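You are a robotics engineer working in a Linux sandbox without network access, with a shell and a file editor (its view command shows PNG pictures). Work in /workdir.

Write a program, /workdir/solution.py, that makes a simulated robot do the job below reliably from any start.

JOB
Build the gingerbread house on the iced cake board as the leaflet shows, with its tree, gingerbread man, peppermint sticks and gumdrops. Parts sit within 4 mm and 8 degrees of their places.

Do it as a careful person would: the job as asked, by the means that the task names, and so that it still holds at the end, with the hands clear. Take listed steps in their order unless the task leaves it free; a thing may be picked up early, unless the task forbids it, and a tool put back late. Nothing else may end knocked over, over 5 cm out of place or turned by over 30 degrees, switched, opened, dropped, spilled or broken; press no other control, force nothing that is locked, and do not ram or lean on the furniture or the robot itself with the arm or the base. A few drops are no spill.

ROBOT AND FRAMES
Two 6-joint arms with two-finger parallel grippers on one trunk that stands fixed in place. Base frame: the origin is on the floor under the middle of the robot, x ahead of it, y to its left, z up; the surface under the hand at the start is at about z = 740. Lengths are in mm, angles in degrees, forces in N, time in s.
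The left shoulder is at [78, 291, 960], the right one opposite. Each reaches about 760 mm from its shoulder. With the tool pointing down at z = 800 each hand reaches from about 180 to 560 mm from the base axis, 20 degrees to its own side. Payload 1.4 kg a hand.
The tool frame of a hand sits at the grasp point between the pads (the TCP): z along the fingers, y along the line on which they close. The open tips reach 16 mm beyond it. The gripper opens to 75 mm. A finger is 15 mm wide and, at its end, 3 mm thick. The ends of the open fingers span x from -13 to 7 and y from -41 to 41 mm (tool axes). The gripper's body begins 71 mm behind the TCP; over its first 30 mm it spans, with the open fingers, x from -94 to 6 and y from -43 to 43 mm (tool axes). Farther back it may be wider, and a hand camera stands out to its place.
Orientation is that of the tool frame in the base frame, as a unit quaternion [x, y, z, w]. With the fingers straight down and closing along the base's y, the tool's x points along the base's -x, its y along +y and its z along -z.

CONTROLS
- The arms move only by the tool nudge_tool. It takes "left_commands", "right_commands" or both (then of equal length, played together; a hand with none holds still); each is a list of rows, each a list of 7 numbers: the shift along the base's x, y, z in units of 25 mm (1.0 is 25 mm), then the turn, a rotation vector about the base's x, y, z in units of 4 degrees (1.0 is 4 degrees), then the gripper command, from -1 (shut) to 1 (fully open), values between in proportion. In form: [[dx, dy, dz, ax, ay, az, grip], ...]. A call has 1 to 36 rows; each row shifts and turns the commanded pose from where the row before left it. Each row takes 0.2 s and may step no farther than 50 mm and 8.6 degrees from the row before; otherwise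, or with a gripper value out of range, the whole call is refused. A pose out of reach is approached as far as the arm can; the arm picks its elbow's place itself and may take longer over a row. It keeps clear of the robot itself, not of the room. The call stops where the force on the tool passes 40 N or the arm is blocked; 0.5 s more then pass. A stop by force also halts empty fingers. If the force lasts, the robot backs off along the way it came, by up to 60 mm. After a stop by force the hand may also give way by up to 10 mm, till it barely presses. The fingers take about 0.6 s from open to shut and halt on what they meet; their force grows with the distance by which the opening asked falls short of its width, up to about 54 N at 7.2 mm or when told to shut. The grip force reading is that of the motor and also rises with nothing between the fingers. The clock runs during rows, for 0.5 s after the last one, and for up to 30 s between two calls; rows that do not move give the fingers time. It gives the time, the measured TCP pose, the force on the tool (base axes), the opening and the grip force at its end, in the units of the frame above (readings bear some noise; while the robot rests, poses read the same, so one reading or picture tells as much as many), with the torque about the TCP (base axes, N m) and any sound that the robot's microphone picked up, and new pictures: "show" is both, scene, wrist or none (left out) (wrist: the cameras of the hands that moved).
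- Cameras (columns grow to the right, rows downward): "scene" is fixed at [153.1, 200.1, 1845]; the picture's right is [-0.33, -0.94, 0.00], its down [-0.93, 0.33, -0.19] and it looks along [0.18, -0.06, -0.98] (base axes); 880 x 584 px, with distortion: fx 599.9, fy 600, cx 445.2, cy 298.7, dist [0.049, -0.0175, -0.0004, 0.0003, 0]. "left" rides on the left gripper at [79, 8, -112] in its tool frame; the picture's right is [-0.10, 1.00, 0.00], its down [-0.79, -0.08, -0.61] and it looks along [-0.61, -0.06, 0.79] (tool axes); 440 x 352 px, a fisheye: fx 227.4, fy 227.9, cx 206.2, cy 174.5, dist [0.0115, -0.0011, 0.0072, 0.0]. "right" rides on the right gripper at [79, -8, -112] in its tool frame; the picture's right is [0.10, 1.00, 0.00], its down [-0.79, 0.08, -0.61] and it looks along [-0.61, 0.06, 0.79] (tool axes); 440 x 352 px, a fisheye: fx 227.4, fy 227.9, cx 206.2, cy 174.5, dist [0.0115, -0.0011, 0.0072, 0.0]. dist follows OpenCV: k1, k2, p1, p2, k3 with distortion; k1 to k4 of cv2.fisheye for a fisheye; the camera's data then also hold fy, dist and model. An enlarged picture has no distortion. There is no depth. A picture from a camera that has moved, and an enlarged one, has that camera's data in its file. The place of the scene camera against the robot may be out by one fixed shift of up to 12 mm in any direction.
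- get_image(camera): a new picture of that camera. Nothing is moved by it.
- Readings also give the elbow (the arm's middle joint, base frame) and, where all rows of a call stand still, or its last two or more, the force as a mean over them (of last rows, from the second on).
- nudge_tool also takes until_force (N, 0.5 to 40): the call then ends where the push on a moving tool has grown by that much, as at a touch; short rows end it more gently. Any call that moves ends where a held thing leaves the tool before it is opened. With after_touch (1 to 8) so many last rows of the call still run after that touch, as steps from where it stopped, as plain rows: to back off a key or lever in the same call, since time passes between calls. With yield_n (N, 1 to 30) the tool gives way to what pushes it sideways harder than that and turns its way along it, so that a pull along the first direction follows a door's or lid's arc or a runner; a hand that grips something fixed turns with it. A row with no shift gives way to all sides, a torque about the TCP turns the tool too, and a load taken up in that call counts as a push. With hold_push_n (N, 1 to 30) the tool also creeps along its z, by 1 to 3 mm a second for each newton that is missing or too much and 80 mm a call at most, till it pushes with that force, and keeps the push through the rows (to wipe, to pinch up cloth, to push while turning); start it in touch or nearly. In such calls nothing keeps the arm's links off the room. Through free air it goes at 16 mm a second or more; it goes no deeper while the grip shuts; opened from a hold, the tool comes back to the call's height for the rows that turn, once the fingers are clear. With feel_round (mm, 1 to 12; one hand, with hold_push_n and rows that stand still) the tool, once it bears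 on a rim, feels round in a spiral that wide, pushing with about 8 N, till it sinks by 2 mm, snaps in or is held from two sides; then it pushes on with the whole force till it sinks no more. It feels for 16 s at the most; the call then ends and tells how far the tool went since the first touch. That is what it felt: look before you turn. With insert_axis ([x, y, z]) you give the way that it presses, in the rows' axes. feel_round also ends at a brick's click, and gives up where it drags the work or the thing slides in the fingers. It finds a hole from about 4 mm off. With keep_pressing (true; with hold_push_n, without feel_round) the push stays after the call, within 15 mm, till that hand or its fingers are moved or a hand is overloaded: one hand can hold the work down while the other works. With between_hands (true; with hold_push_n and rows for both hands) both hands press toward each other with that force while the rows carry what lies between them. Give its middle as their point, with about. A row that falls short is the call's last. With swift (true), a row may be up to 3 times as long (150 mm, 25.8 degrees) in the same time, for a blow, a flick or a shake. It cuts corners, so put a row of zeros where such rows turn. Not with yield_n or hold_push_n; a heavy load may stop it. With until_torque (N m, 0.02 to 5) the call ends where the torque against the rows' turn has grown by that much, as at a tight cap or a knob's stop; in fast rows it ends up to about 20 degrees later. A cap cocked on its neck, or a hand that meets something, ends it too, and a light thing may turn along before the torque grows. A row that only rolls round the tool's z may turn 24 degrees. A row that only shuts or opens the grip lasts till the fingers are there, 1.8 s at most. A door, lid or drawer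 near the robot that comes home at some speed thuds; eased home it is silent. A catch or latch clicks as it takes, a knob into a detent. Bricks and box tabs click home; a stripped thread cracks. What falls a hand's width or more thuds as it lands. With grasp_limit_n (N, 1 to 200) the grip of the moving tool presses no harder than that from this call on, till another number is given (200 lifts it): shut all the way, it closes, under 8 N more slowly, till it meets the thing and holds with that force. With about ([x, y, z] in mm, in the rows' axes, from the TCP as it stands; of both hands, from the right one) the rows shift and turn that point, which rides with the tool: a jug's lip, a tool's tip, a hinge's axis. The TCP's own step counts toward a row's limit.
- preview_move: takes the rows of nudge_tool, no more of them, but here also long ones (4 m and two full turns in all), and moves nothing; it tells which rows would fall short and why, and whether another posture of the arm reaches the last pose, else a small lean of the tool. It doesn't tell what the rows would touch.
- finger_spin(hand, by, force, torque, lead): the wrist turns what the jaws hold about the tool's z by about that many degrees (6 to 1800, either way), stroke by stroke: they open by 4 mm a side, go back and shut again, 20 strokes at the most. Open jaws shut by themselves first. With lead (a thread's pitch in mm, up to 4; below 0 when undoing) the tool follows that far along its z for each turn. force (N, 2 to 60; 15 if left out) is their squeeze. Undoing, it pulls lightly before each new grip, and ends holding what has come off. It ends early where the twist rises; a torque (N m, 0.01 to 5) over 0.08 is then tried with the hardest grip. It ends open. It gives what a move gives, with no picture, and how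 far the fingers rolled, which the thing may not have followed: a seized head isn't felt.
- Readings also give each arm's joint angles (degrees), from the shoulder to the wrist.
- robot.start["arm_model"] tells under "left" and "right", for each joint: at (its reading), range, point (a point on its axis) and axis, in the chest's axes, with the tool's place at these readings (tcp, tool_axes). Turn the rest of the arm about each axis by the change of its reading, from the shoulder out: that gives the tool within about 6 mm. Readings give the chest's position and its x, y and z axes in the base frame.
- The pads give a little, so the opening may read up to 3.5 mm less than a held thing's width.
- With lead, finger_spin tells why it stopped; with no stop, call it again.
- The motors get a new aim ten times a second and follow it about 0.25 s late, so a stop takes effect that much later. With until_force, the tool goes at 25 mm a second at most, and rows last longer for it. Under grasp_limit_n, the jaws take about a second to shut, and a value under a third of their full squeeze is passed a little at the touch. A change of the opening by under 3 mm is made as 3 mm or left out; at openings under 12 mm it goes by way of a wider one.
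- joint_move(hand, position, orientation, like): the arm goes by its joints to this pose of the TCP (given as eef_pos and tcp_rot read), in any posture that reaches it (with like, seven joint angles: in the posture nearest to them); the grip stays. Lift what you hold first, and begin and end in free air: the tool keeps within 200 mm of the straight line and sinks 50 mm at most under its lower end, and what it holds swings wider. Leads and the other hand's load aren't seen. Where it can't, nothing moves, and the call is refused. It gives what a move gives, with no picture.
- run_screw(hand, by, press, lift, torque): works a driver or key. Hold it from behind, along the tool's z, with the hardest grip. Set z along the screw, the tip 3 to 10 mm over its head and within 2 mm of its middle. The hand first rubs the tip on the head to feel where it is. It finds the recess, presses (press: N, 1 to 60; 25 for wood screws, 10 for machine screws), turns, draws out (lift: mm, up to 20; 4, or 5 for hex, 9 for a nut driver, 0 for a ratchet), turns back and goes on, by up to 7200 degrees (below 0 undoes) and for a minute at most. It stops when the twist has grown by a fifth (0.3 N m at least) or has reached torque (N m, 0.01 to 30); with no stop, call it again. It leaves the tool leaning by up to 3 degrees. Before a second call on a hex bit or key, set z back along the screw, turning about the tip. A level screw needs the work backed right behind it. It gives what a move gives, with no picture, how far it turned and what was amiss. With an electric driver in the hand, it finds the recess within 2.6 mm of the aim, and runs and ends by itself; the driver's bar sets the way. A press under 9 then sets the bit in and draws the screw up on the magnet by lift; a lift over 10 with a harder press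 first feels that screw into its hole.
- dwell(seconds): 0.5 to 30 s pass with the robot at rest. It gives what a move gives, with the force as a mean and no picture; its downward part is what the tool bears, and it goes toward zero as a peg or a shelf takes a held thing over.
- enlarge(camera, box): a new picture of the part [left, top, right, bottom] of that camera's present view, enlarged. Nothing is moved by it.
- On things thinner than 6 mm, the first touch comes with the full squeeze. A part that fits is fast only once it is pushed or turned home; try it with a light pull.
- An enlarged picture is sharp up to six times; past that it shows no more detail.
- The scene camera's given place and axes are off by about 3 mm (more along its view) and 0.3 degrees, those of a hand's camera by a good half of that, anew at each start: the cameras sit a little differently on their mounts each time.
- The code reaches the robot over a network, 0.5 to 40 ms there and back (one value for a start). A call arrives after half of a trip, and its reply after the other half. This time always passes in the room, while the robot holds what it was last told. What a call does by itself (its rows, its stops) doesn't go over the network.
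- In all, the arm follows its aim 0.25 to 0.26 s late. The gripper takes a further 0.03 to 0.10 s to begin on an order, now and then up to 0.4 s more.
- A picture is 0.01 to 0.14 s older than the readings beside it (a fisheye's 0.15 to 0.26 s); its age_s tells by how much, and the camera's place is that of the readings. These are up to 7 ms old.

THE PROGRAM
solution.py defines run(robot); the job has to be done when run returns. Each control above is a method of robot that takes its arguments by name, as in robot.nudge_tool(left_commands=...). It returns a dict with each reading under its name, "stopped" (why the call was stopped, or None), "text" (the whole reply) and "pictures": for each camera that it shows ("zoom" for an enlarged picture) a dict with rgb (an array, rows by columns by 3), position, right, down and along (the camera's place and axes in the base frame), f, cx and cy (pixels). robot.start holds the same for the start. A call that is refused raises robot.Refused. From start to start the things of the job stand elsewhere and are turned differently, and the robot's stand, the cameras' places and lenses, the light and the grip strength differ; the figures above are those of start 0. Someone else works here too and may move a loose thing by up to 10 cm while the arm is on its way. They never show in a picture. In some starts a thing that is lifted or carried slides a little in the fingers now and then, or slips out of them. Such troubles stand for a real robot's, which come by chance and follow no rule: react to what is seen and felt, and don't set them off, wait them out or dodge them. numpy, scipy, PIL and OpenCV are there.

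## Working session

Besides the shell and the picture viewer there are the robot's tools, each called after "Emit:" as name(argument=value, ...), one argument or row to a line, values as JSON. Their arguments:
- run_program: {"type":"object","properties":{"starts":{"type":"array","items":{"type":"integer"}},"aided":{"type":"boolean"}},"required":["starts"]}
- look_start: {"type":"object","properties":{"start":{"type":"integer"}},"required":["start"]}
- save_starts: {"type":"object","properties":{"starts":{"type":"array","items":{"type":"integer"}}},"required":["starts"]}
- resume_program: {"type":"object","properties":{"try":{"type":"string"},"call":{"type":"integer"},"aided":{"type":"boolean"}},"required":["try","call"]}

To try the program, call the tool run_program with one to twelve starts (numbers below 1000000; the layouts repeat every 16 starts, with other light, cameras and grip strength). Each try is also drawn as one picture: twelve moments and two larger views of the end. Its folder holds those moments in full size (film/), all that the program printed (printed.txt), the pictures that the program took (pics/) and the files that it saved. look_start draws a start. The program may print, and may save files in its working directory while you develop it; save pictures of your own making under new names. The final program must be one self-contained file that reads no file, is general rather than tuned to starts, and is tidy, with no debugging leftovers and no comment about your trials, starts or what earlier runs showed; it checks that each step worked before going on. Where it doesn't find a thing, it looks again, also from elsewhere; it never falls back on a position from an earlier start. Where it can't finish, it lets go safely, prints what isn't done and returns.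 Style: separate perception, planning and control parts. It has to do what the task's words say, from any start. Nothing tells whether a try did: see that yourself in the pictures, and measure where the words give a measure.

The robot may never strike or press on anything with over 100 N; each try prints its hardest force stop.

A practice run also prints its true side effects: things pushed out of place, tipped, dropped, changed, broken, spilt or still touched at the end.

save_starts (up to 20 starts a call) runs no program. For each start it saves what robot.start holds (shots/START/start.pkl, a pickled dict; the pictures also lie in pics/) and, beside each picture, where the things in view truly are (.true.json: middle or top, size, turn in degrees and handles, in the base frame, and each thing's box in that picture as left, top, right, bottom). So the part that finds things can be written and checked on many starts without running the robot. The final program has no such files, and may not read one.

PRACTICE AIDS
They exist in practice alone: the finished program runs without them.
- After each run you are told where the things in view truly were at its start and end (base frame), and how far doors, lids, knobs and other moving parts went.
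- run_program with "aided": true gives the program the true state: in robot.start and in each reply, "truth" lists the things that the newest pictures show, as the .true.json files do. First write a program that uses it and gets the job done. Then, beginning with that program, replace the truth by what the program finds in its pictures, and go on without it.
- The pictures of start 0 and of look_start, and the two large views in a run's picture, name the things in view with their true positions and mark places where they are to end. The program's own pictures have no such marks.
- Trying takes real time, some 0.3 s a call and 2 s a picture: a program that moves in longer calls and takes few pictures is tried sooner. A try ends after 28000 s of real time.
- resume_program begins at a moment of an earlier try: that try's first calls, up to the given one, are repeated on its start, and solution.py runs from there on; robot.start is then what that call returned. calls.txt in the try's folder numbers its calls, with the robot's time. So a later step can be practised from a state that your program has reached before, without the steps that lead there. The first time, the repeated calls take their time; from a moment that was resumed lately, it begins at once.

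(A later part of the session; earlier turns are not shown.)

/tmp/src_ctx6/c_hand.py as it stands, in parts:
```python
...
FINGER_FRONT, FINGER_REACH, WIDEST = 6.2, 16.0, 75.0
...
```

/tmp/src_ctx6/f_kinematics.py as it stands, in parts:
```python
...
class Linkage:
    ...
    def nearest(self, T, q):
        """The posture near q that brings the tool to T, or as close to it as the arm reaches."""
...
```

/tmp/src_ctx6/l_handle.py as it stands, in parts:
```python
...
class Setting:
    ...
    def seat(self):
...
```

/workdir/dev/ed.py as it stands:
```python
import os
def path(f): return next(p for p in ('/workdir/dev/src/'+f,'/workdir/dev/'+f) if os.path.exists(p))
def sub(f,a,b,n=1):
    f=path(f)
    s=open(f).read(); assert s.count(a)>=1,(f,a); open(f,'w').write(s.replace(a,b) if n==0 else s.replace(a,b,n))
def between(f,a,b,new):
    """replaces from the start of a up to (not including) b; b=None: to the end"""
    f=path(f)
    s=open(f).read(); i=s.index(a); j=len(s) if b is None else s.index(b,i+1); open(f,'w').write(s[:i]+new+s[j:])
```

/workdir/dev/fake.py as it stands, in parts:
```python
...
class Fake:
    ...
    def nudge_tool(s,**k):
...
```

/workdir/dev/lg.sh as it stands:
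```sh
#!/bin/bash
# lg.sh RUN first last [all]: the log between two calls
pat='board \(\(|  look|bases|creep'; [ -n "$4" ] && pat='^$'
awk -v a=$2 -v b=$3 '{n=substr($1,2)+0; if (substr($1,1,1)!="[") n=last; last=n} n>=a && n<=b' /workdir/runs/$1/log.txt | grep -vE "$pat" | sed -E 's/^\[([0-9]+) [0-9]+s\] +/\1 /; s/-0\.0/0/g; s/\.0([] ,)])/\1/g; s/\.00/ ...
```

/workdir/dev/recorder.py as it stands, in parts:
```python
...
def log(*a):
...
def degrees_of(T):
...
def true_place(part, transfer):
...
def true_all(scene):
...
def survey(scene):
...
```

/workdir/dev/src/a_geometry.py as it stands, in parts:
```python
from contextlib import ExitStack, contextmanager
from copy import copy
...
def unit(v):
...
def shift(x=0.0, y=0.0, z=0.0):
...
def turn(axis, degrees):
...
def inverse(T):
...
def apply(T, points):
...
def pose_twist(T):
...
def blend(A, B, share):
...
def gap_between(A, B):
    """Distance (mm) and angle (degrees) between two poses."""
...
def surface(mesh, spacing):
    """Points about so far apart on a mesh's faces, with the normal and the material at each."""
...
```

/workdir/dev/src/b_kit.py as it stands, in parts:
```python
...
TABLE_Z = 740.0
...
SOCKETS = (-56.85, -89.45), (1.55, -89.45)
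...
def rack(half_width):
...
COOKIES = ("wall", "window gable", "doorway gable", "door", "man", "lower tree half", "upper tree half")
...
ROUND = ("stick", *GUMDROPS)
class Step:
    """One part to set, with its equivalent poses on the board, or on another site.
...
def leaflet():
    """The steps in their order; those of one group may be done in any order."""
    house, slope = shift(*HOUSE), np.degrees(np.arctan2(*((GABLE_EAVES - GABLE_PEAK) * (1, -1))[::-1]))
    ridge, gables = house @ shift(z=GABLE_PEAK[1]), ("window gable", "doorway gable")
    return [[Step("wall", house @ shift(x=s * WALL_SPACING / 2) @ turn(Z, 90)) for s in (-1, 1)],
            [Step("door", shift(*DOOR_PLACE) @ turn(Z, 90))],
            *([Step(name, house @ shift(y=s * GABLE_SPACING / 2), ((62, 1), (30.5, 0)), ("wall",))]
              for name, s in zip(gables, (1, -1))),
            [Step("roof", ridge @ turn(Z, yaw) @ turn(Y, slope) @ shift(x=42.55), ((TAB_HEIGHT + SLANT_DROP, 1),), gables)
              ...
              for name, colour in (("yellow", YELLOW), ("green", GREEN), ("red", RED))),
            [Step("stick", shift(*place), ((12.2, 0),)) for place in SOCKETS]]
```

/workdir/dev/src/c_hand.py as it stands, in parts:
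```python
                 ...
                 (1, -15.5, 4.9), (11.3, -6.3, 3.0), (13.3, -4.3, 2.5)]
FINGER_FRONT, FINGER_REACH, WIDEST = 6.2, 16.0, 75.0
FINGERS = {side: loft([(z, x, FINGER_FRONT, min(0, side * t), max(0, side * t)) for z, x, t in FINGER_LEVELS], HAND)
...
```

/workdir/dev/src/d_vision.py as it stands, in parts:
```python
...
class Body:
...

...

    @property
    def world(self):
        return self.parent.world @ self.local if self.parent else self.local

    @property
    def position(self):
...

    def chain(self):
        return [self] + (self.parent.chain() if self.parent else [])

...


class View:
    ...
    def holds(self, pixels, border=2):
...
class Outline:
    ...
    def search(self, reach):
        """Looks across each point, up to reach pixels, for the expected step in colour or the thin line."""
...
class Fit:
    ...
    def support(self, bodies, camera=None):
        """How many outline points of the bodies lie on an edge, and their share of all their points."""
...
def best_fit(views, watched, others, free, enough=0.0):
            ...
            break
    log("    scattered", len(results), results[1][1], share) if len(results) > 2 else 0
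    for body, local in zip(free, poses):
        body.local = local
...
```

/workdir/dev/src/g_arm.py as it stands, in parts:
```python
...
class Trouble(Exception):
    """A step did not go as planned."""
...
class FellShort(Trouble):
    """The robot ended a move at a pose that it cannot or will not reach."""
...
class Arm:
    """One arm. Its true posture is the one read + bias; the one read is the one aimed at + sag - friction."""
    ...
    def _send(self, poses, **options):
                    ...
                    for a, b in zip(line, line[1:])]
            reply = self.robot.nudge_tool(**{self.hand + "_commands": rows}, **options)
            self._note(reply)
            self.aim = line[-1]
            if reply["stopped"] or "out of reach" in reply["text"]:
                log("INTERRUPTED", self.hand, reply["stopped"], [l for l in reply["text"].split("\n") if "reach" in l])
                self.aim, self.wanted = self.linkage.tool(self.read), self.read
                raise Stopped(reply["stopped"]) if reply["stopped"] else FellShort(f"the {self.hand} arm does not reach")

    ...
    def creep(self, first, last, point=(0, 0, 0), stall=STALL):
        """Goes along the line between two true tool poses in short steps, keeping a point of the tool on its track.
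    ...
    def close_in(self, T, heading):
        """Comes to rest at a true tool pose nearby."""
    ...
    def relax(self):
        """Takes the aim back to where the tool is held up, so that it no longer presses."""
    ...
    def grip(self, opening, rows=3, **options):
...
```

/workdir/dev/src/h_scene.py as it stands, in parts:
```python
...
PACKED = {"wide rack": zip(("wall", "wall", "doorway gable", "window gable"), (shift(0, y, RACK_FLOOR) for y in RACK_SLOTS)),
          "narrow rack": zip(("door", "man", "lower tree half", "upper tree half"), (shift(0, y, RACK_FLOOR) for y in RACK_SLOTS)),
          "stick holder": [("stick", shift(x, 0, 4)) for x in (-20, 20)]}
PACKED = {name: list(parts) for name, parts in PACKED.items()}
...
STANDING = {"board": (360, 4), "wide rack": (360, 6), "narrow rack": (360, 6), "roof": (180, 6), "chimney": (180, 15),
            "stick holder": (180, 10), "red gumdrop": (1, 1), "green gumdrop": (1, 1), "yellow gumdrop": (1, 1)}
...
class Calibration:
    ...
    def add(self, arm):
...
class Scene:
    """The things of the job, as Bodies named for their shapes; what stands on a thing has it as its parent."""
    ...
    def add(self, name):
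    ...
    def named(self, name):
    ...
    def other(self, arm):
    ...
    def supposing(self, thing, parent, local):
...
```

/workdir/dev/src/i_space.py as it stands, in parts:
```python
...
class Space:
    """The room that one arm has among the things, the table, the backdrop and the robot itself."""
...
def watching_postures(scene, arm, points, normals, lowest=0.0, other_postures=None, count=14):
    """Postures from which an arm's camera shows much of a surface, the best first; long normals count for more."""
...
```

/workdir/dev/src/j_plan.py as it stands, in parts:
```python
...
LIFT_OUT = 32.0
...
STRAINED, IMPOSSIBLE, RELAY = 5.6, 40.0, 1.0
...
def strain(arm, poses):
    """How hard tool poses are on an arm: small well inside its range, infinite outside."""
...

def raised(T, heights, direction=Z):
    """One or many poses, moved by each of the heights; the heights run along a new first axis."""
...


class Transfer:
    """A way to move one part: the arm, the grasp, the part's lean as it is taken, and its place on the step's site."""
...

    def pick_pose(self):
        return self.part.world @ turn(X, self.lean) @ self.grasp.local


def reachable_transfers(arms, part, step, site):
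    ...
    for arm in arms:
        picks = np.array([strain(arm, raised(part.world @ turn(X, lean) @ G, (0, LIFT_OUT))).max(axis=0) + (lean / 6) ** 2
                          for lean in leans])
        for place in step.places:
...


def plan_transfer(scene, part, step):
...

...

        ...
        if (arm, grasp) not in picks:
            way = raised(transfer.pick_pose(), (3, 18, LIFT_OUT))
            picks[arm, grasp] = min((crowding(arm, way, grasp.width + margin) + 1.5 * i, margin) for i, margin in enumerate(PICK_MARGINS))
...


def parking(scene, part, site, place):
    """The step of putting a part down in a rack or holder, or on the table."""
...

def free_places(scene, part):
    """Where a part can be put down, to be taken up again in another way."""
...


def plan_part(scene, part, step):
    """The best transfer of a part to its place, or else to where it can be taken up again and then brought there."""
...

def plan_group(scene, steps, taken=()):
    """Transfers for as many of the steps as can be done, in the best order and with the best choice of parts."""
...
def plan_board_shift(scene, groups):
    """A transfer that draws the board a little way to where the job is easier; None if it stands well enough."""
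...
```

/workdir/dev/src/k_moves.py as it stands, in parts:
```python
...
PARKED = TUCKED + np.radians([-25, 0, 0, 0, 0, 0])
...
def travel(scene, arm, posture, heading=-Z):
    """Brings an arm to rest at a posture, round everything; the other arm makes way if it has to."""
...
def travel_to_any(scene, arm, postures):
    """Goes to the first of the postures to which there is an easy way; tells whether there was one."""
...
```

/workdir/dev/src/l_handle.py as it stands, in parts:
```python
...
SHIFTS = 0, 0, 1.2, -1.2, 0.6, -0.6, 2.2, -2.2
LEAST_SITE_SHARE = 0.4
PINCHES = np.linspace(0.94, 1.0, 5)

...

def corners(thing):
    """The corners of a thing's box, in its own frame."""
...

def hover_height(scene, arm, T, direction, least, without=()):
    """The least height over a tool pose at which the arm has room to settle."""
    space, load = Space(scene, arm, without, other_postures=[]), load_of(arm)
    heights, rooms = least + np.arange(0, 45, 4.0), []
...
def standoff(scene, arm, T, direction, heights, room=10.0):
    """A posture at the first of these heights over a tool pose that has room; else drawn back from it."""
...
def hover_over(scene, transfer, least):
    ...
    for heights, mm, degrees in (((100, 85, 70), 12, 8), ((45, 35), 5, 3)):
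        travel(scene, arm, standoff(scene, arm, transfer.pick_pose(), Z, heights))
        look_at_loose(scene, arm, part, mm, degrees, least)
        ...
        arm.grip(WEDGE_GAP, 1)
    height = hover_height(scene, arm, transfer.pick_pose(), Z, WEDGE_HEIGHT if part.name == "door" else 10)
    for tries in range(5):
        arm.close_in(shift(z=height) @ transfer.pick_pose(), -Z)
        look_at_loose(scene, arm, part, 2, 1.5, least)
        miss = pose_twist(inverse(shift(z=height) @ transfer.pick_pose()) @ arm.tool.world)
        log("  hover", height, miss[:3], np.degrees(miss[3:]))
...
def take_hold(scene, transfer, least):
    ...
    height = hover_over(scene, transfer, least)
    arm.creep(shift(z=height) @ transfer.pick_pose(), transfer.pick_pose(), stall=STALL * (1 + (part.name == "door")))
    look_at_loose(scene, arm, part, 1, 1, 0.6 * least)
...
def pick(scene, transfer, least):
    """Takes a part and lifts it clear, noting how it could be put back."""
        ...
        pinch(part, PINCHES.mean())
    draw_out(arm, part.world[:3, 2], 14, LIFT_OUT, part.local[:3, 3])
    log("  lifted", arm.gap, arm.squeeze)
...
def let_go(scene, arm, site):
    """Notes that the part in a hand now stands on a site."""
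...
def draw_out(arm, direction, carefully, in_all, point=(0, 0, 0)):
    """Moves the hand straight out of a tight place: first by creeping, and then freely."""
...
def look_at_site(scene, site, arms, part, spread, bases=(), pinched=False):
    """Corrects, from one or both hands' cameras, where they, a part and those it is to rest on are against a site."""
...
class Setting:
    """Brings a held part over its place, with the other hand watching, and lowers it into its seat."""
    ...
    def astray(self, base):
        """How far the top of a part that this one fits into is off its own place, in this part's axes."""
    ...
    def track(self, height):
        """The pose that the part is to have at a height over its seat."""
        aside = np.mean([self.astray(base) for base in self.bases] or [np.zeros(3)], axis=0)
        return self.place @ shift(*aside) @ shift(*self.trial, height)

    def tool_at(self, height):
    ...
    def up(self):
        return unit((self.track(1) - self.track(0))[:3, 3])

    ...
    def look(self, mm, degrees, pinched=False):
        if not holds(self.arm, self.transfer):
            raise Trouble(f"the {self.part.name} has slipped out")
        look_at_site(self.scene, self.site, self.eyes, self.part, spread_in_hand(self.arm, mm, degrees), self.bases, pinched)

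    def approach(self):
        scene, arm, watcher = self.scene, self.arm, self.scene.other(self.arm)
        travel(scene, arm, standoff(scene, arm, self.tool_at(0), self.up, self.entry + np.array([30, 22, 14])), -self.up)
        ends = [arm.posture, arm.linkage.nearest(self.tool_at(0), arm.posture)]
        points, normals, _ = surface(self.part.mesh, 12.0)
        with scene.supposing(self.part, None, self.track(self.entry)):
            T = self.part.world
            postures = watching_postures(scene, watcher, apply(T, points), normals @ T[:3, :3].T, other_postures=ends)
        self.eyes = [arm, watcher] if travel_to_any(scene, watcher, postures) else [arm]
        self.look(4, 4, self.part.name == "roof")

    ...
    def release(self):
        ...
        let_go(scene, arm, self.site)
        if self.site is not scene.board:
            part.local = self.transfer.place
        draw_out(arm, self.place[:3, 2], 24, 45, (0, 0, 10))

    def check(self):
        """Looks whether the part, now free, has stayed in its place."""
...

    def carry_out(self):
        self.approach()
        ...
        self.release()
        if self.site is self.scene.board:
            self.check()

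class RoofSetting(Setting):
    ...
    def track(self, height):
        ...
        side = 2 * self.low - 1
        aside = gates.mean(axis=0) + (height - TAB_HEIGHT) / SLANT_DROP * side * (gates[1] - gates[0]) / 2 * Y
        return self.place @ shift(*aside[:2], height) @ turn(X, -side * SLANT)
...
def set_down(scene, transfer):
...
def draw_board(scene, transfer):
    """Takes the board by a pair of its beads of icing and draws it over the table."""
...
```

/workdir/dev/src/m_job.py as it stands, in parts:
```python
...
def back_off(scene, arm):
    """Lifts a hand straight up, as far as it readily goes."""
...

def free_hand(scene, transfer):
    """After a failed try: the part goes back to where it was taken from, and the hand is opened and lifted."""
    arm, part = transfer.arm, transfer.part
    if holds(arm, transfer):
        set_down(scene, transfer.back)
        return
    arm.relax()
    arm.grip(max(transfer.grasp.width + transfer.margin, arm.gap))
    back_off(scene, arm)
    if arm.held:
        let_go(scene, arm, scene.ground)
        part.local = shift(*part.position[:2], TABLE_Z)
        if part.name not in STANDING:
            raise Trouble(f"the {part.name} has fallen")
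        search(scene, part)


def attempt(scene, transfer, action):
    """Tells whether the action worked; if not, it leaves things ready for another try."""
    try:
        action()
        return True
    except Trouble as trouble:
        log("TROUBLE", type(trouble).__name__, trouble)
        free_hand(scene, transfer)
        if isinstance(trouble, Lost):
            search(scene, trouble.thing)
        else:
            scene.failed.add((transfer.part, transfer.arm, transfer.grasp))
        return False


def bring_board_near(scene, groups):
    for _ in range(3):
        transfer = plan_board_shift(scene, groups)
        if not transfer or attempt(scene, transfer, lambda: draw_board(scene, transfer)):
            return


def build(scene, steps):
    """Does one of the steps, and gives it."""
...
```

```bash
cd /workdir/dev; ./lg.sh 029_start40 290 340 | tail -14;  ./lg.sh 029_start46 320 363 | tail -12; ./lg.sh 029_start35 370 411 | tail -9
```

```text
295 moved 66.50 True [-0.4 -0.3 63.9 -0.2 -0.1 -0.1] TRUE ([2.1 0.2 63.5],1,1) aside [0.5 0.3]
299 moved 57 True [-0.5 -0.3 58 -0.2 0.2 -0.1] TRUE ([2.1 0.2 57.5],1,1) aside [0.5 0.3]
308 moved 42.50 True [-0.8 -0.8 39.3 -0.2 0.3 0.4] TRUE ([2.1 0.2 39.5],2,1) aside [0.7 0.3]
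312 moved 35 True [-0.1 0.3 36.2 0.1 0.3 0.5] TRUE ([3.2 1.1 36.5],2,1) aside [0.8 0.3]
318 moved 25.50 True [-0.6 -1.5 21 -0.2 0.4 0.4] TRUE ([3.1 0.1 21.5],2,1) aside [0.9 0.4]
328 moved -1 True [0.6 -1 -1.6 -0.5 -0.2 0.6] TRUE ([2.9 -0.9 0.5],1,0) aside [1.1 0.5]
339 SET window gable [2.1 1.4 -1.4 0.6 -0.6 0.5] TRUE ([2.9 -0.9 -0.5],0,0)
340 STATE 340 cpu 121.88
340 PLAN doorway gable left 0.30 0 [0.2 0 -1 -1.2 0 88.9]
322 risen [0.6 2 47.1 0.7 0.8 0.5] TRUE ([2.8 -1.5 45.5],1,1) aside [0.3 -0.4]
325 moved 42.50 True [-0.6 -0.2 43.9 0.2 1.1 0.2] TRUE ([2.8 -1.5 39.5],1,2) aside [0.3 -0.5]
330 moved 35 True [-0.4 -0.2 31.9 0.1 1.1 -0.2] TRUE ([2.8 -1.5 31.5],1,2) aside [0.3 -0.7]
334 moved 25.50 True [-1.5 -0.5 24.6 0 0.9 -0.2] TRUE ([2.8 -1.5 25.5],0,2) aside [1.3 -0.7]
337 moved -1 False [-0.8 1.6 25.6 0.4 0.7 -0.3] TRUE ([2.6 -0.5 25.5],1,1) aside [1.1 -0.7]
350 moved -1 True [-0.6 2.3 -0.2 0.5 0.7 -0.3] TRUE ([3.5 0.6 0.5],1,1) aside [1.6 -0.5]
362 SET window gable [2.2 0.7 -0.6 0.8 -0.3 0.1] TRUE ([2.6 -0.5 -0.5],0,0)
363 STATE 363 cpu 135.65
363 PLAN doorway gable left 0.30 0 [-0.1 0 -1 0.6 0 89]
370 scattered 12 0.60 0.60
370 risen [1.9 -1.7 46.9 -0.5 -0.4 1.2] TRUE ([-0.1 -2.3 50.5],0,1) aside [-0.7 0.4]
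373 moved 42.50 True [0.3 1 41.8 0.5 -0.5 1.5] TRUE ([-1.7 -0.7 43.5],0,1) aside [-0.8 0.4]
379 moved 35 True [0.3 -0.4 33.8 0.1 -0.5 1.7] TRUE ([-0.7 -1.1 34.5],0,1) aside [-0.8 0.3]
384 moved 25.50 True [0.1 -0.4 25.3 0.1 -0.8 1.5] TRUE ([-1.7 -0.7 25.5],0,1) aside [-0.7 0.2]
392 moved -1 False [0.4 -1.3 11.2 -0.3 -1 1.3] TRUE ([-0.7 -1.1 11.5],0,1) aside [-0.6 0.1]
399 moved -1 True [-0.5 1.8 -1.1 0.2 -1 0.1] TRUE ([-1.9 1.5 0.5],0,1) aside [-0.8 0.1]
411 SET doorway gable [-1.7 1.2 -1.4 -0.5 -0.1 0] TRUE ([-1.9 1.5 -0.5],0,0)
```

```bash
cd /workdir/dev; cat > /tmp/e.py <<'E'
from ed import *
sub('a_geometry.py','from contextlib import ExitStack, contextmanager','from contextlib import ExitStack, contextmanager, suppress')
sub('c_hand.py','FINGER_FRONT, FINGER_REACH, WIDEST = 6.2, 16.0, 75.0','FINGER_FRONT, WIDEST = 6.2, 75.0')
sub('b_kit.py','''[Step("stick", shift(*place), ((12.2, 0),)) for place in SOCKETS]''','''[Step("stick", shift(*place), ((12.2, 0),), drop=4.0) for place in SOCKETS]''')
sub('g_arm.py','''            reply = self.robot.nudge_tool(**{self.hand + "_commands": rows}, **options)
''','''            try:
                reply = self.robot.nudge_tool(**{self.hand + "_commands": rows}, **options)
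            except self.robot.Refused as refusal:
                log("REFUSED", refusal)
                self.wanted = self.read
                raise FellShort(str(refusal)) from refusal
''')
# planner: along the part's own upright
sub('j_plan.py','''    def pick_pose(self):
        return self.part.world @ turn(X, self.lean) @ self.grasp.local
''','''    def pick_pose(self, height=0.0):
        return self.part.world @ shift(z=height) @ turn(X, self.lean) @ self.grasp.local
''')
sub('j_plan.py','''        picks = np.array([strain(arm, raised(part.world @ turn(X, lean) @ G, (0, LIFT_OUT))).max(axis=0) + (lean / 6) ** 2
                          for lean in leans])''','''        picks = np.array([strain(arm, raised(part.world @ turn(X, lean) @ G, (0, LIFT_OUT), part.upright)).max(axis=0)
                          + (lean / 6) ** 2 for lean in leans])''')
sub('j_plan.py','''way = raised(transfer.pick_pose(), (3, 18, LIFT_OUT))''','''way = raised(transfer.pick_pose(), (3, 18, LIFT_OUT), part.upright)''')
sub('j_plan.py','def raised(T, heights, direction=Z):','def raised(T, heights, direction):')
sub('d_vision.py','''    def chain(self):''','''    @property
    def upright(self):
        return self.world[:3, 2]

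    def chain(self):''')
between('j_plan.py','def free_places(','def plan_part(','''def table_places(scene, part):
    """Steps that put a part down at clear spots of the table."""
    room = Space(scene, scene.arms[0], without=[part]).tree
    spots = [(x, y, TABLE_Z) for y, x in product((-140, 140, -220, 220, -300, 300), (260, 340, 420))]
    clear = [spot for spot in spots if room.query(spot)[0] > 35 + np.abs(part.mesh.triangles[..., :2]).max() * 1.3]
    return [parking(scene, part, None, shift(*spot)) for spot in clear]


def free_places(scene, part):
    """Where a part can be put down, to be taken up again in another way."""
    if part.name in STANDING:
        return table_places(scene, part)[:4]
    racks = dict.fromkeys([part.parent, *scene.named("wide rack")] if part.name in COOKIES else [])
    slots = [(rack, slot) for rack in racks for _, slot in PACKED.get(rack.name, ())]
    return [parking(scene, part, rack, slot) for rack, slot in slots
            if all(b.parent is not rack or gap_between(b.local, slot)[0] > 20 for b in scene.things)]


def ways_back(scene, transfer):
    """Transfers for a held part that does not go into its place: back to where it was, or else on to the table."""
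    part, arm, grasp = transfer.part, transfer.arm, transfer.grasp
    ways = [Transfer(part, stop, arm, grasp, 0, place, strain(arm, place @ grasp.local))
            for stop in table_places(scene, part) for place in stop.places]
    return [transfer.back, *sorted((way for way in ways if way.cost < IMPOSSIBLE), key=lambda way: way.cost)[:3]]


''')
sub('l_handle.py','standoff(scene, arm, transfer.pick_pose(), Z, heights))','standoff(scene, arm, transfer.pick_pose(), part.upright, heights), -part.upright)')
sub('l_handle.py','hover_height(scene, arm, transfer.pick_pose(), Z, WEDGE','hover_height(scene, arm, transfer.pick_pose(), part.upright, WEDGE')
sub('l_handle.py','arm.close_in(shift(z=height) @ transfer.pick_pose(), -Z)','arm.close_in(transfer.pick_pose(height), -part.upright)')
sub('l_handle.py','inverse(shift(z=height) @ transfer.pick_pose())','inverse(transfer.pick_pose(height))')
sub('l_handle.py','arm.creep(shift(z=height) @ transfer.pick_pose(),','arm.creep(transfer.pick_pose(height),')
sub('l_handle.py','draw_out(arm, part.world[:3, 2], 14','draw_out(arm, part.upright, 14')
sub('l_handle.py','''def hover_height(scene, arm, T, direction, least, without=()):''','''def hover_height(scene, arm, T, direction, least):''')
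sub('l_handle.py','Space(scene, arm, without, other_postures=[]), load_of','Space(scene, arm, other_postures=[]), load_of')
sub('l_handle.py','''        """The pose that the part is to have at a height over its seat."""
        aside = np.mean([self.astray(base) for base in self.bases] or [np.zeros(3)], axis=0)
        return self.place @ shift(*aside) @ shift(*self.trial, height)
''','''        """The pose that the part is to have at a height over its seat; on the last stretch it leads its bases back."""
        aside = np.mean([self.astray(base) for base in self.bases] or [np.zeros(3)], axis=0)
        return self.place @ shift(*(np.clip(height / 25, 0, 1) * aside)) @ shift(*self.trial, height)
''')
sub('l_handle.py','unit((self.track(1) - self.track(0))[:3, 3])','unit((self.track(self.entry + 1) - self.track(self.entry))[:3, 3])')
sub('l_handle.py','''        aside = gates.mean(axis=0) + (height''','''        aside = gates.mean(axis=0) * (0.5, 1, 0) + (height''')
between('l_handle.py','''        ends = [arm.posture, arm.linkage.nearest(self.tool_at(0)''','''        self.look(4, 4, self''','''        with scene.supposing(self.part, None, self.track(self.entry)):
            postures = self.watching_postures([arm.posture, arm.linkage.nearest(self.tool_at(0), arm.posture)])
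        self.eyes = [arm, watcher] if travel_to_any(scene, watcher, postures) else [arm]
''')
sub('l_handle.py','''    def approach(self):''','''    def watching_postures(self, own_postures):
        """Where the other hand sees the part well, and is clear of this arm in each of its postures."""
        points, normals, _ = surface(self.part.mesh, 12.0)
        T, watcher = self.part.world, self.scene.other(self.arm)
        return watching_postures(self.scene, watcher, apply(T, points), normals @ T[:3, :3].T, other_postures=own_postures)

    def approach(self):''')
sub('l_handle.py','''        if self.site is not scene.board:
            part.local = self.transfer.place''','''        if self.transfer.step.site:
            part.local = self.transfer.place''')
sub('l_handle.py','''        if self.site is self.scene.board:
            self.check()''','''        if not self.transfer.step.site:
            self.check()''')
between('l_handle.py','    def check(self):','    def carry_out(self):','''    def look_at_rest(self):
        """Finds the part that has been let go, in its place or leaning on the icing; tells whether it shows."""
        part, place = self.part, self.transfer.place
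        guesses = [blend(part.local, place, 0.5)] + [place @ shift(z=2) @ turn(X, lean) for lean in TOPPLED if part.name in COOKIES]
        found = []
        for part.local in guesses:
            with suppress(Lost):
                fit = look_at_site(self.scene, self.site, self.eyes, part, (2, 2, 1, 3, 3, 3))
                found.append((fit.support([part])[1], part.local))
                log("  SET", part.name, degrees_of(inverse(place) @ part.local), fit.support([part]), "TRUE", true_place(part, self.transfer))
                if found[-1][0] > SHOWS_WELL:
                    break
        share, part.local = max(found, key=lambda result: result[0], default=(0, guesses[0]))
        return share > SHOWS

    def is_home(self):
        """Whether the part is in its place; the more often it has been set, the less an error of sight is let to count."""
        part, middle = self.part, shift(*corners(self.part).mean(axis=0))
        miss = pose_twist(inverse(self.transfer.place @ middle) @ part.local @ middle)
        miss[2], miss[5] = max(miss[2], miss[2] / 3), miss[5] * (part.name not in ROUND)
        lenience = 1 + 0.2 * sum(failed[0] is part for failed in self.scene.failed)
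        return np.linalg.norm(miss[:3]) < OFF_MM * lenience and np.degrees(np.linalg.norm(miss[3:])) < OFF_DEGREES * lenience

    def check(self):
        """Looks, from other sides too if need be, whether the part has stayed in its place."""
        scene, part, watcher, sightings = self.scene, self.part, self.scene.other(self.arm), 0
        stands = [watcher.posture]
        for _ in range(4):
            if self.look_at_rest():
                sightings += 1
                if self.is_home():
                    scene.places[part] = self.transfer.place
                    return
            if sightings == 2:
                break
            elsewhere = [q for q in self.watching_postures([self.arm.posture]) if np.abs(q - stands).max(axis=1).min() > 0.3]
            if travel_to_any(scene, watcher, elsewhere):
                self.eyes, stands = [self.arm, watcher], [*stands, watcher.posture]
        raise Trouble(f"the {part.name} is off its place") if sightings else Fallen(part)

''')
sub('l_handle.py','''LEAST_SITE_SHARE = 0.4
''','''# How much of its outline has to show for a site, and for a part that has been let go.
LEAST_SITE_SHARE, SHOWS, SHOWS_WELL = 0.4, 0.33, 0.5
# How far a part may be off its place, and the leans at which a cookie that has toppled rests on the icing.
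OFF_MM, OFF_DEGREES, TOPPLED = 3.8, 7.0, (34, -34)
''')
sub('l_handle.py','''def corners(thing):''','''class Fallen(Lost):
    """A part has left the hand, or its place."""


def corners(thing):''')
sub('l_handle.py','''            raise Trouble(f"the {self.part.name} has slipped out")''','''            raise Fallen(self.part)''')
between('m_job.py','def free_hand(',None,'''def free_hand(scene, transfer):
    """After a failed try: a held part is put back or down, and the hand is opened and lifted."""
    arm = transfer.arm
    for way in ways_back(scene, transfer) if holds(arm, transfer) else ():
        with suppress(Trouble):
            set_down(scene, way)
            return
        if not holds(arm, transfer):
            break
    arm.relax()
    arm.grip(max(transfer.grasp.width + transfer.margin, arm.gap))
    back_off(scene, arm)


def find_fallen(scene, part):
    """Looks on the table for a part that has fallen; only those that land upright can be taken up again."""
    for arm in scene.arms:
        if arm.held is part:
            let_go(scene, arm, scene.ground)
    part.parent, part.local = None, shift(*part.position[:2], TABLE_Z - 200 * (part.name not in STANDING))
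    if part.name not in STANDING:
        raise Trouble(f"the {part.name} has fallen")
    search(scene, part)


def attempt(scene, transfer, action):
    """Tells whether the action worked; if not, it leaves things ready for another try."""
    try:
        action()
        return True
    except Trouble as trouble:
        log("TROUBLE", type(trouble).__name__, trouble)
        free_hand(scene, transfer)
        if transfer.arm.held or isinstance(trouble, Fallen):
            find_fallen(scene, transfer.part)
        elif isinstance(trouble, Lost):
            search(scene, trouble.thing)
        else:
            scene.failed.add((transfer.part, transfer.arm, transfer.grasp))
        return False


def bring_board_near(scene, groups):
    for _ in range(3):
        if scene.places: return  # DEV
        transfer = plan_board_shift(scene, groups)
        if not transfer or attempt(scene, transfer, lambda: draw_board(scene, transfer)):
            return


def build(scene, steps):
    """Does one of the steps, and gives it."""
    for least in (0.5, 0.5, 0.5, 0.45, 0.4, 0.35, 0.3):
        plan = plan_group(scene, steps)
        if not plan:
            raise Trouble(f"the {steps[0].name} is out of reach")
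        transfer = plan[0]
        log("PLAN", transfer.part.name, transfer.arm.hand, round(transfer.cost, 1), transfer.lean, transfer.margin, transfer.grasp.local[:3, 2:].T, "RELAY" * (transfer.last is not transfer))
        if attempt(scene, transfer, lambda: (pick(scene, transfer, least), set_down(scene, transfer))) and transfer.step in steps:
            return transfer.step
    raise Trouble(f"the {steps[0].name} does not stay in its place")


def build_all(scene, groups):
    """Takes the steps that are done out of their groups; a step is left out if one that it builds on is."""
    missing = set()
    for steps in groups:
        try:
            while steps and missing.isdisjoint(steps[0].bases):
                steps.remove(build(scene, steps))
        except Trouble as trouble:
            log("GIVEN UP", trouble)
            print("Giving up a step:", trouble)
        missing.update(step.name for step in steps)


def run(robot):
    scene, groups = Scene([Arm(robot, hand) for hand in ("left", "right")]), leaflet()
    try:
        survey(scene)
        groups = leaflet()  # DEV
        bring_board_near(scene, groups)
        build_all(scene, groups)
    except Trouble as trouble:
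        log("STOPPED", trouble)
        print("Stopping:", trouble)
    for arm in scene.arms:
        with suppress(Trouble):
            travel(scene, arm, PARKED)
    undone = [step.name for steps in groups for step in steps]
    log("DONE", undone, true_all(scene))
    print("Not done: " + ", ".join(undone) if undone else "The house is built.")
''')
sub('d_vision.py','''    log("    scattered", len(results), results[1][1], share) if len(results) > 2 else 0
''','''    if len(results) > 2: log("    scattered", len(results), results[1][1], share)  # DEV
''')
E
./py /tmp/e.py && ./py build.py && ./py lint.py; grep -n "raised(" src/*.py | cut -c1-170; cat fake.py | head -70
```

```text
2504 lines
undefined []
unused []
long lines 
src/j_plan.py:64:def raised(T, heights, direction):
src/j_plan.py:87:        picks = np.array([strain(arm, raised(part.world @ turn(X, lean) @ G, (0, LIFT_OUT), part.upright)).max(axis=0)
src/j_plan.py:91:            costs = own + picks.min(axis=0) + strain(arm, raised(T @ G, (0, step.entry + 14), T[:3, 2])).max(axis=0)
src/j_plan.py:112:            way = raised(transfer.pick_pose(), (3, 18, LIFT_OUT), part.upright)
src/j_plan.py:116:            transfer.cost += cost + crowding(arm, raised(T @ grasp.local, (3, 15, 35), T[:3, 2]), grasp.width + PLACE_MARGIN)
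src/l_handle.py:50:    for posture in arm.linkage.posture(raised(T, heights, direction)):
src/l_handle.py:60:    postures = arm.linkage.posture(raised(T, [*heights, heights[0] + 20], direction))
"""a kinematic stand-in for the robot, to check planning code offline"""
import sys; sys.path.insert(0,'/workdir/dev')
import pickle,numpy as np,importlib.util,os
from scipy.spatial.transform import Rotation as Rot
def load(path='/workdir/solution.py'):
    sp=importlib.util.spec_from_file_location('sol',path); m=importlib.util.module_from_spec(sp); sp.loader.exec_module(m); return m
class Fake:
    class Refused(Exception): pass
    def __init__(s,n):
        import json
        s.start=pickle.load(open(f'/workdir/shots/{n}/start.pkl','rb')); s.r=dict(s.start); s.start['truth']=json.load(open(f'/workdir/shots/{n}/pics/000_scene.true.json'))['things']
    def nudge_tool(s,**k):
        for h in ('left','right'):
            rows=k.get(h+'_commands',[]); assert len(rows)<=36
            for r in rows:
                assert np.linalg.norm(r[:3])<=2 and np.linalg.norm(r[3:6])<=2.15,r
                s.r[h+'_eef_pos']=np.array(s.r[h+'_eef_pos'])+25*np.array(r[:3]); s.r[h+'_tcp_rot']=(Rot.from_rotvec(np.radians(4*np.array(r[3:6])))*Rot.from_quat(s.r[h+'_tcp_rot'])).as_quat()
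                s.r[h+'_finger_gap']=(r[6]+1)*37.5; s.r['clock']+=.2
        s.r['clock']+=.5; return dict(s.r,pictures={})
    def get_image(s,camera): return {'pictures':s.start['pictures']}
    def enlarge(s,camera,box): return {'pictures':{'zoom':s.start['pictures'][camera]}}
if __name__=='__main__':
    os.chdir('/tmp'); load().run(Fake(int(sys.argv[1]))); print(open('log.txt').read())
```

```bash
cd /workdir/dev; cat > /tmp/e.py <<'E'
from ed import *
between('m_job.py','def find_fallen(','def attempt(','''def find_fallen(scene, transfer):
    """A part that slips out just over a seat drops into it; of the others, those that land upright can be found again."""
    part, arm = transfer.part, transfer.arm
    if arm.held:
        let_go(scene, arm, scene.ground)
        for way in (transfer.back, transfer):
            site = way.step.site or scene.board
            if site is not scene.ground and gap_between(part.world, site.world @ way.place)[0] < way.step.entry + 5:
                part.parent, part.local = site, way.place
                return
    part.parent, part.local = None, shift(*part.position[:2], TABLE_Z - 200 * (part.name not in STANDING))
    if part.name not in STANDING:
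        raise Trouble(f"the {part.name} has fallen")
    search(scene, part)


''')
sub('m_job.py','find_fallen(scene, transfer.part)','find_fallen(scene, transfer)')
sub('m_job.py','''        free_hand(scene, transfer)
        if transfer.arm.held''','''        free_hand(scene, transfer)
        if transfer.arm.held''')
E
./py /tmp/e.py && ./py build.py && ./py lint.py; cat plan2.py; time ./py plan2.py 7 2>&1 | tail -20
```

```text
2509 lines
undefined []
unused []
long lines 
from plan_test import *
for s in map(int,sys.argv[1:]):
    S=truth_scene(s); t0=time.time(); r=whole(S); print(s,f'{time.time()-t0:.0f}s',S.board.local[:2,3].round(),round(yaw_of(S.board.local)),r[2],flush=True)
7 9s [498.  -6.] -86 wal:l1.2/30 wal:l0.5/15 doo:l2.8/5 win:l4.8/30 doo:l0.8/20 roo:r0.5/10 roo:l3.1/45 low:l5.0/50E chi:r2.5/50 man:l0.5/20 upp:l5.5/50/l6 yel:r2.0/0 gre:r3.2/20 red:r3.7/35 sti:r0.4/15 sti:r0.4/15
real	0m10.850s
user	0m10.535s
sys	0m0.173s
```

```bash
cd /workdir/dev; cat > /tmp/e.py <<'E'
from ed import *
between('m_job.py','def free_hand(','def bring_board_near(','''def free_hand(scene, transfer):
    """After a failed try: a held part is put back or down, and the hand is opened and lifted. Tells whether it lost one."""
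    arm = transfer.arm
    for way in ways_back(scene, transfer) if holds(arm, transfer) else ():
        with suppress(Trouble):
            set_down(scene, way)
            return False
        if not holds(arm, transfer):
            break
    slipped = bool(arm.held)
    if slipped:
        let_go(scene, arm, scene.ground)
    arm.relax()
    arm.grip(max(transfer.grasp.width + transfer.margin, arm.gap))
    back_off(scene, arm)
    return slipped


def find_fallen(scene, part, seats=()):
    """A part that slips out just over a seat drops into it; of the others, those that land upright can be found again."""
    for seat in seats:
        site = seat.step.site or scene.board
        if site is not scene.ground and gap_between(part.world, site.world @ seat.place)[0] < seat.step.entry + 5:
            part.parent, part.local = site, seat.place
            return
    part.parent, part.local = None, shift(*part.position[:2], TABLE_Z - 200 * (part.name not in STANDING))
    if part.name not in STANDING:
        raise Trouble(f"the {part.name} has fallen")
    search(scene, part)


def attempt(scene, transfer, action):
    """Tells whether the action worked; if not, it leaves things ready for another try."""
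    try:
        action()
        return True
    except Trouble as trouble:
        log("TROUBLE", type(trouble).__name__, trouble)
        if free_hand(scene, transfer):
            find_fallen(scene, transfer.part, (transfer.back, transfer))
        elif isinstance(trouble, Fallen):
            find_fallen(scene, transfer.part)
        elif isinstance(trouble, Lost):
            search(scene, trouble.thing)
        else:
            scene.failed.add((transfer.part, transfer.arm, transfer.grasp))
        return False


''')
E
./py /tmp/e.py && ./py build.py && ./py lint.py
```

```text
2511 lines
undefined []
unused []
long lines 
```

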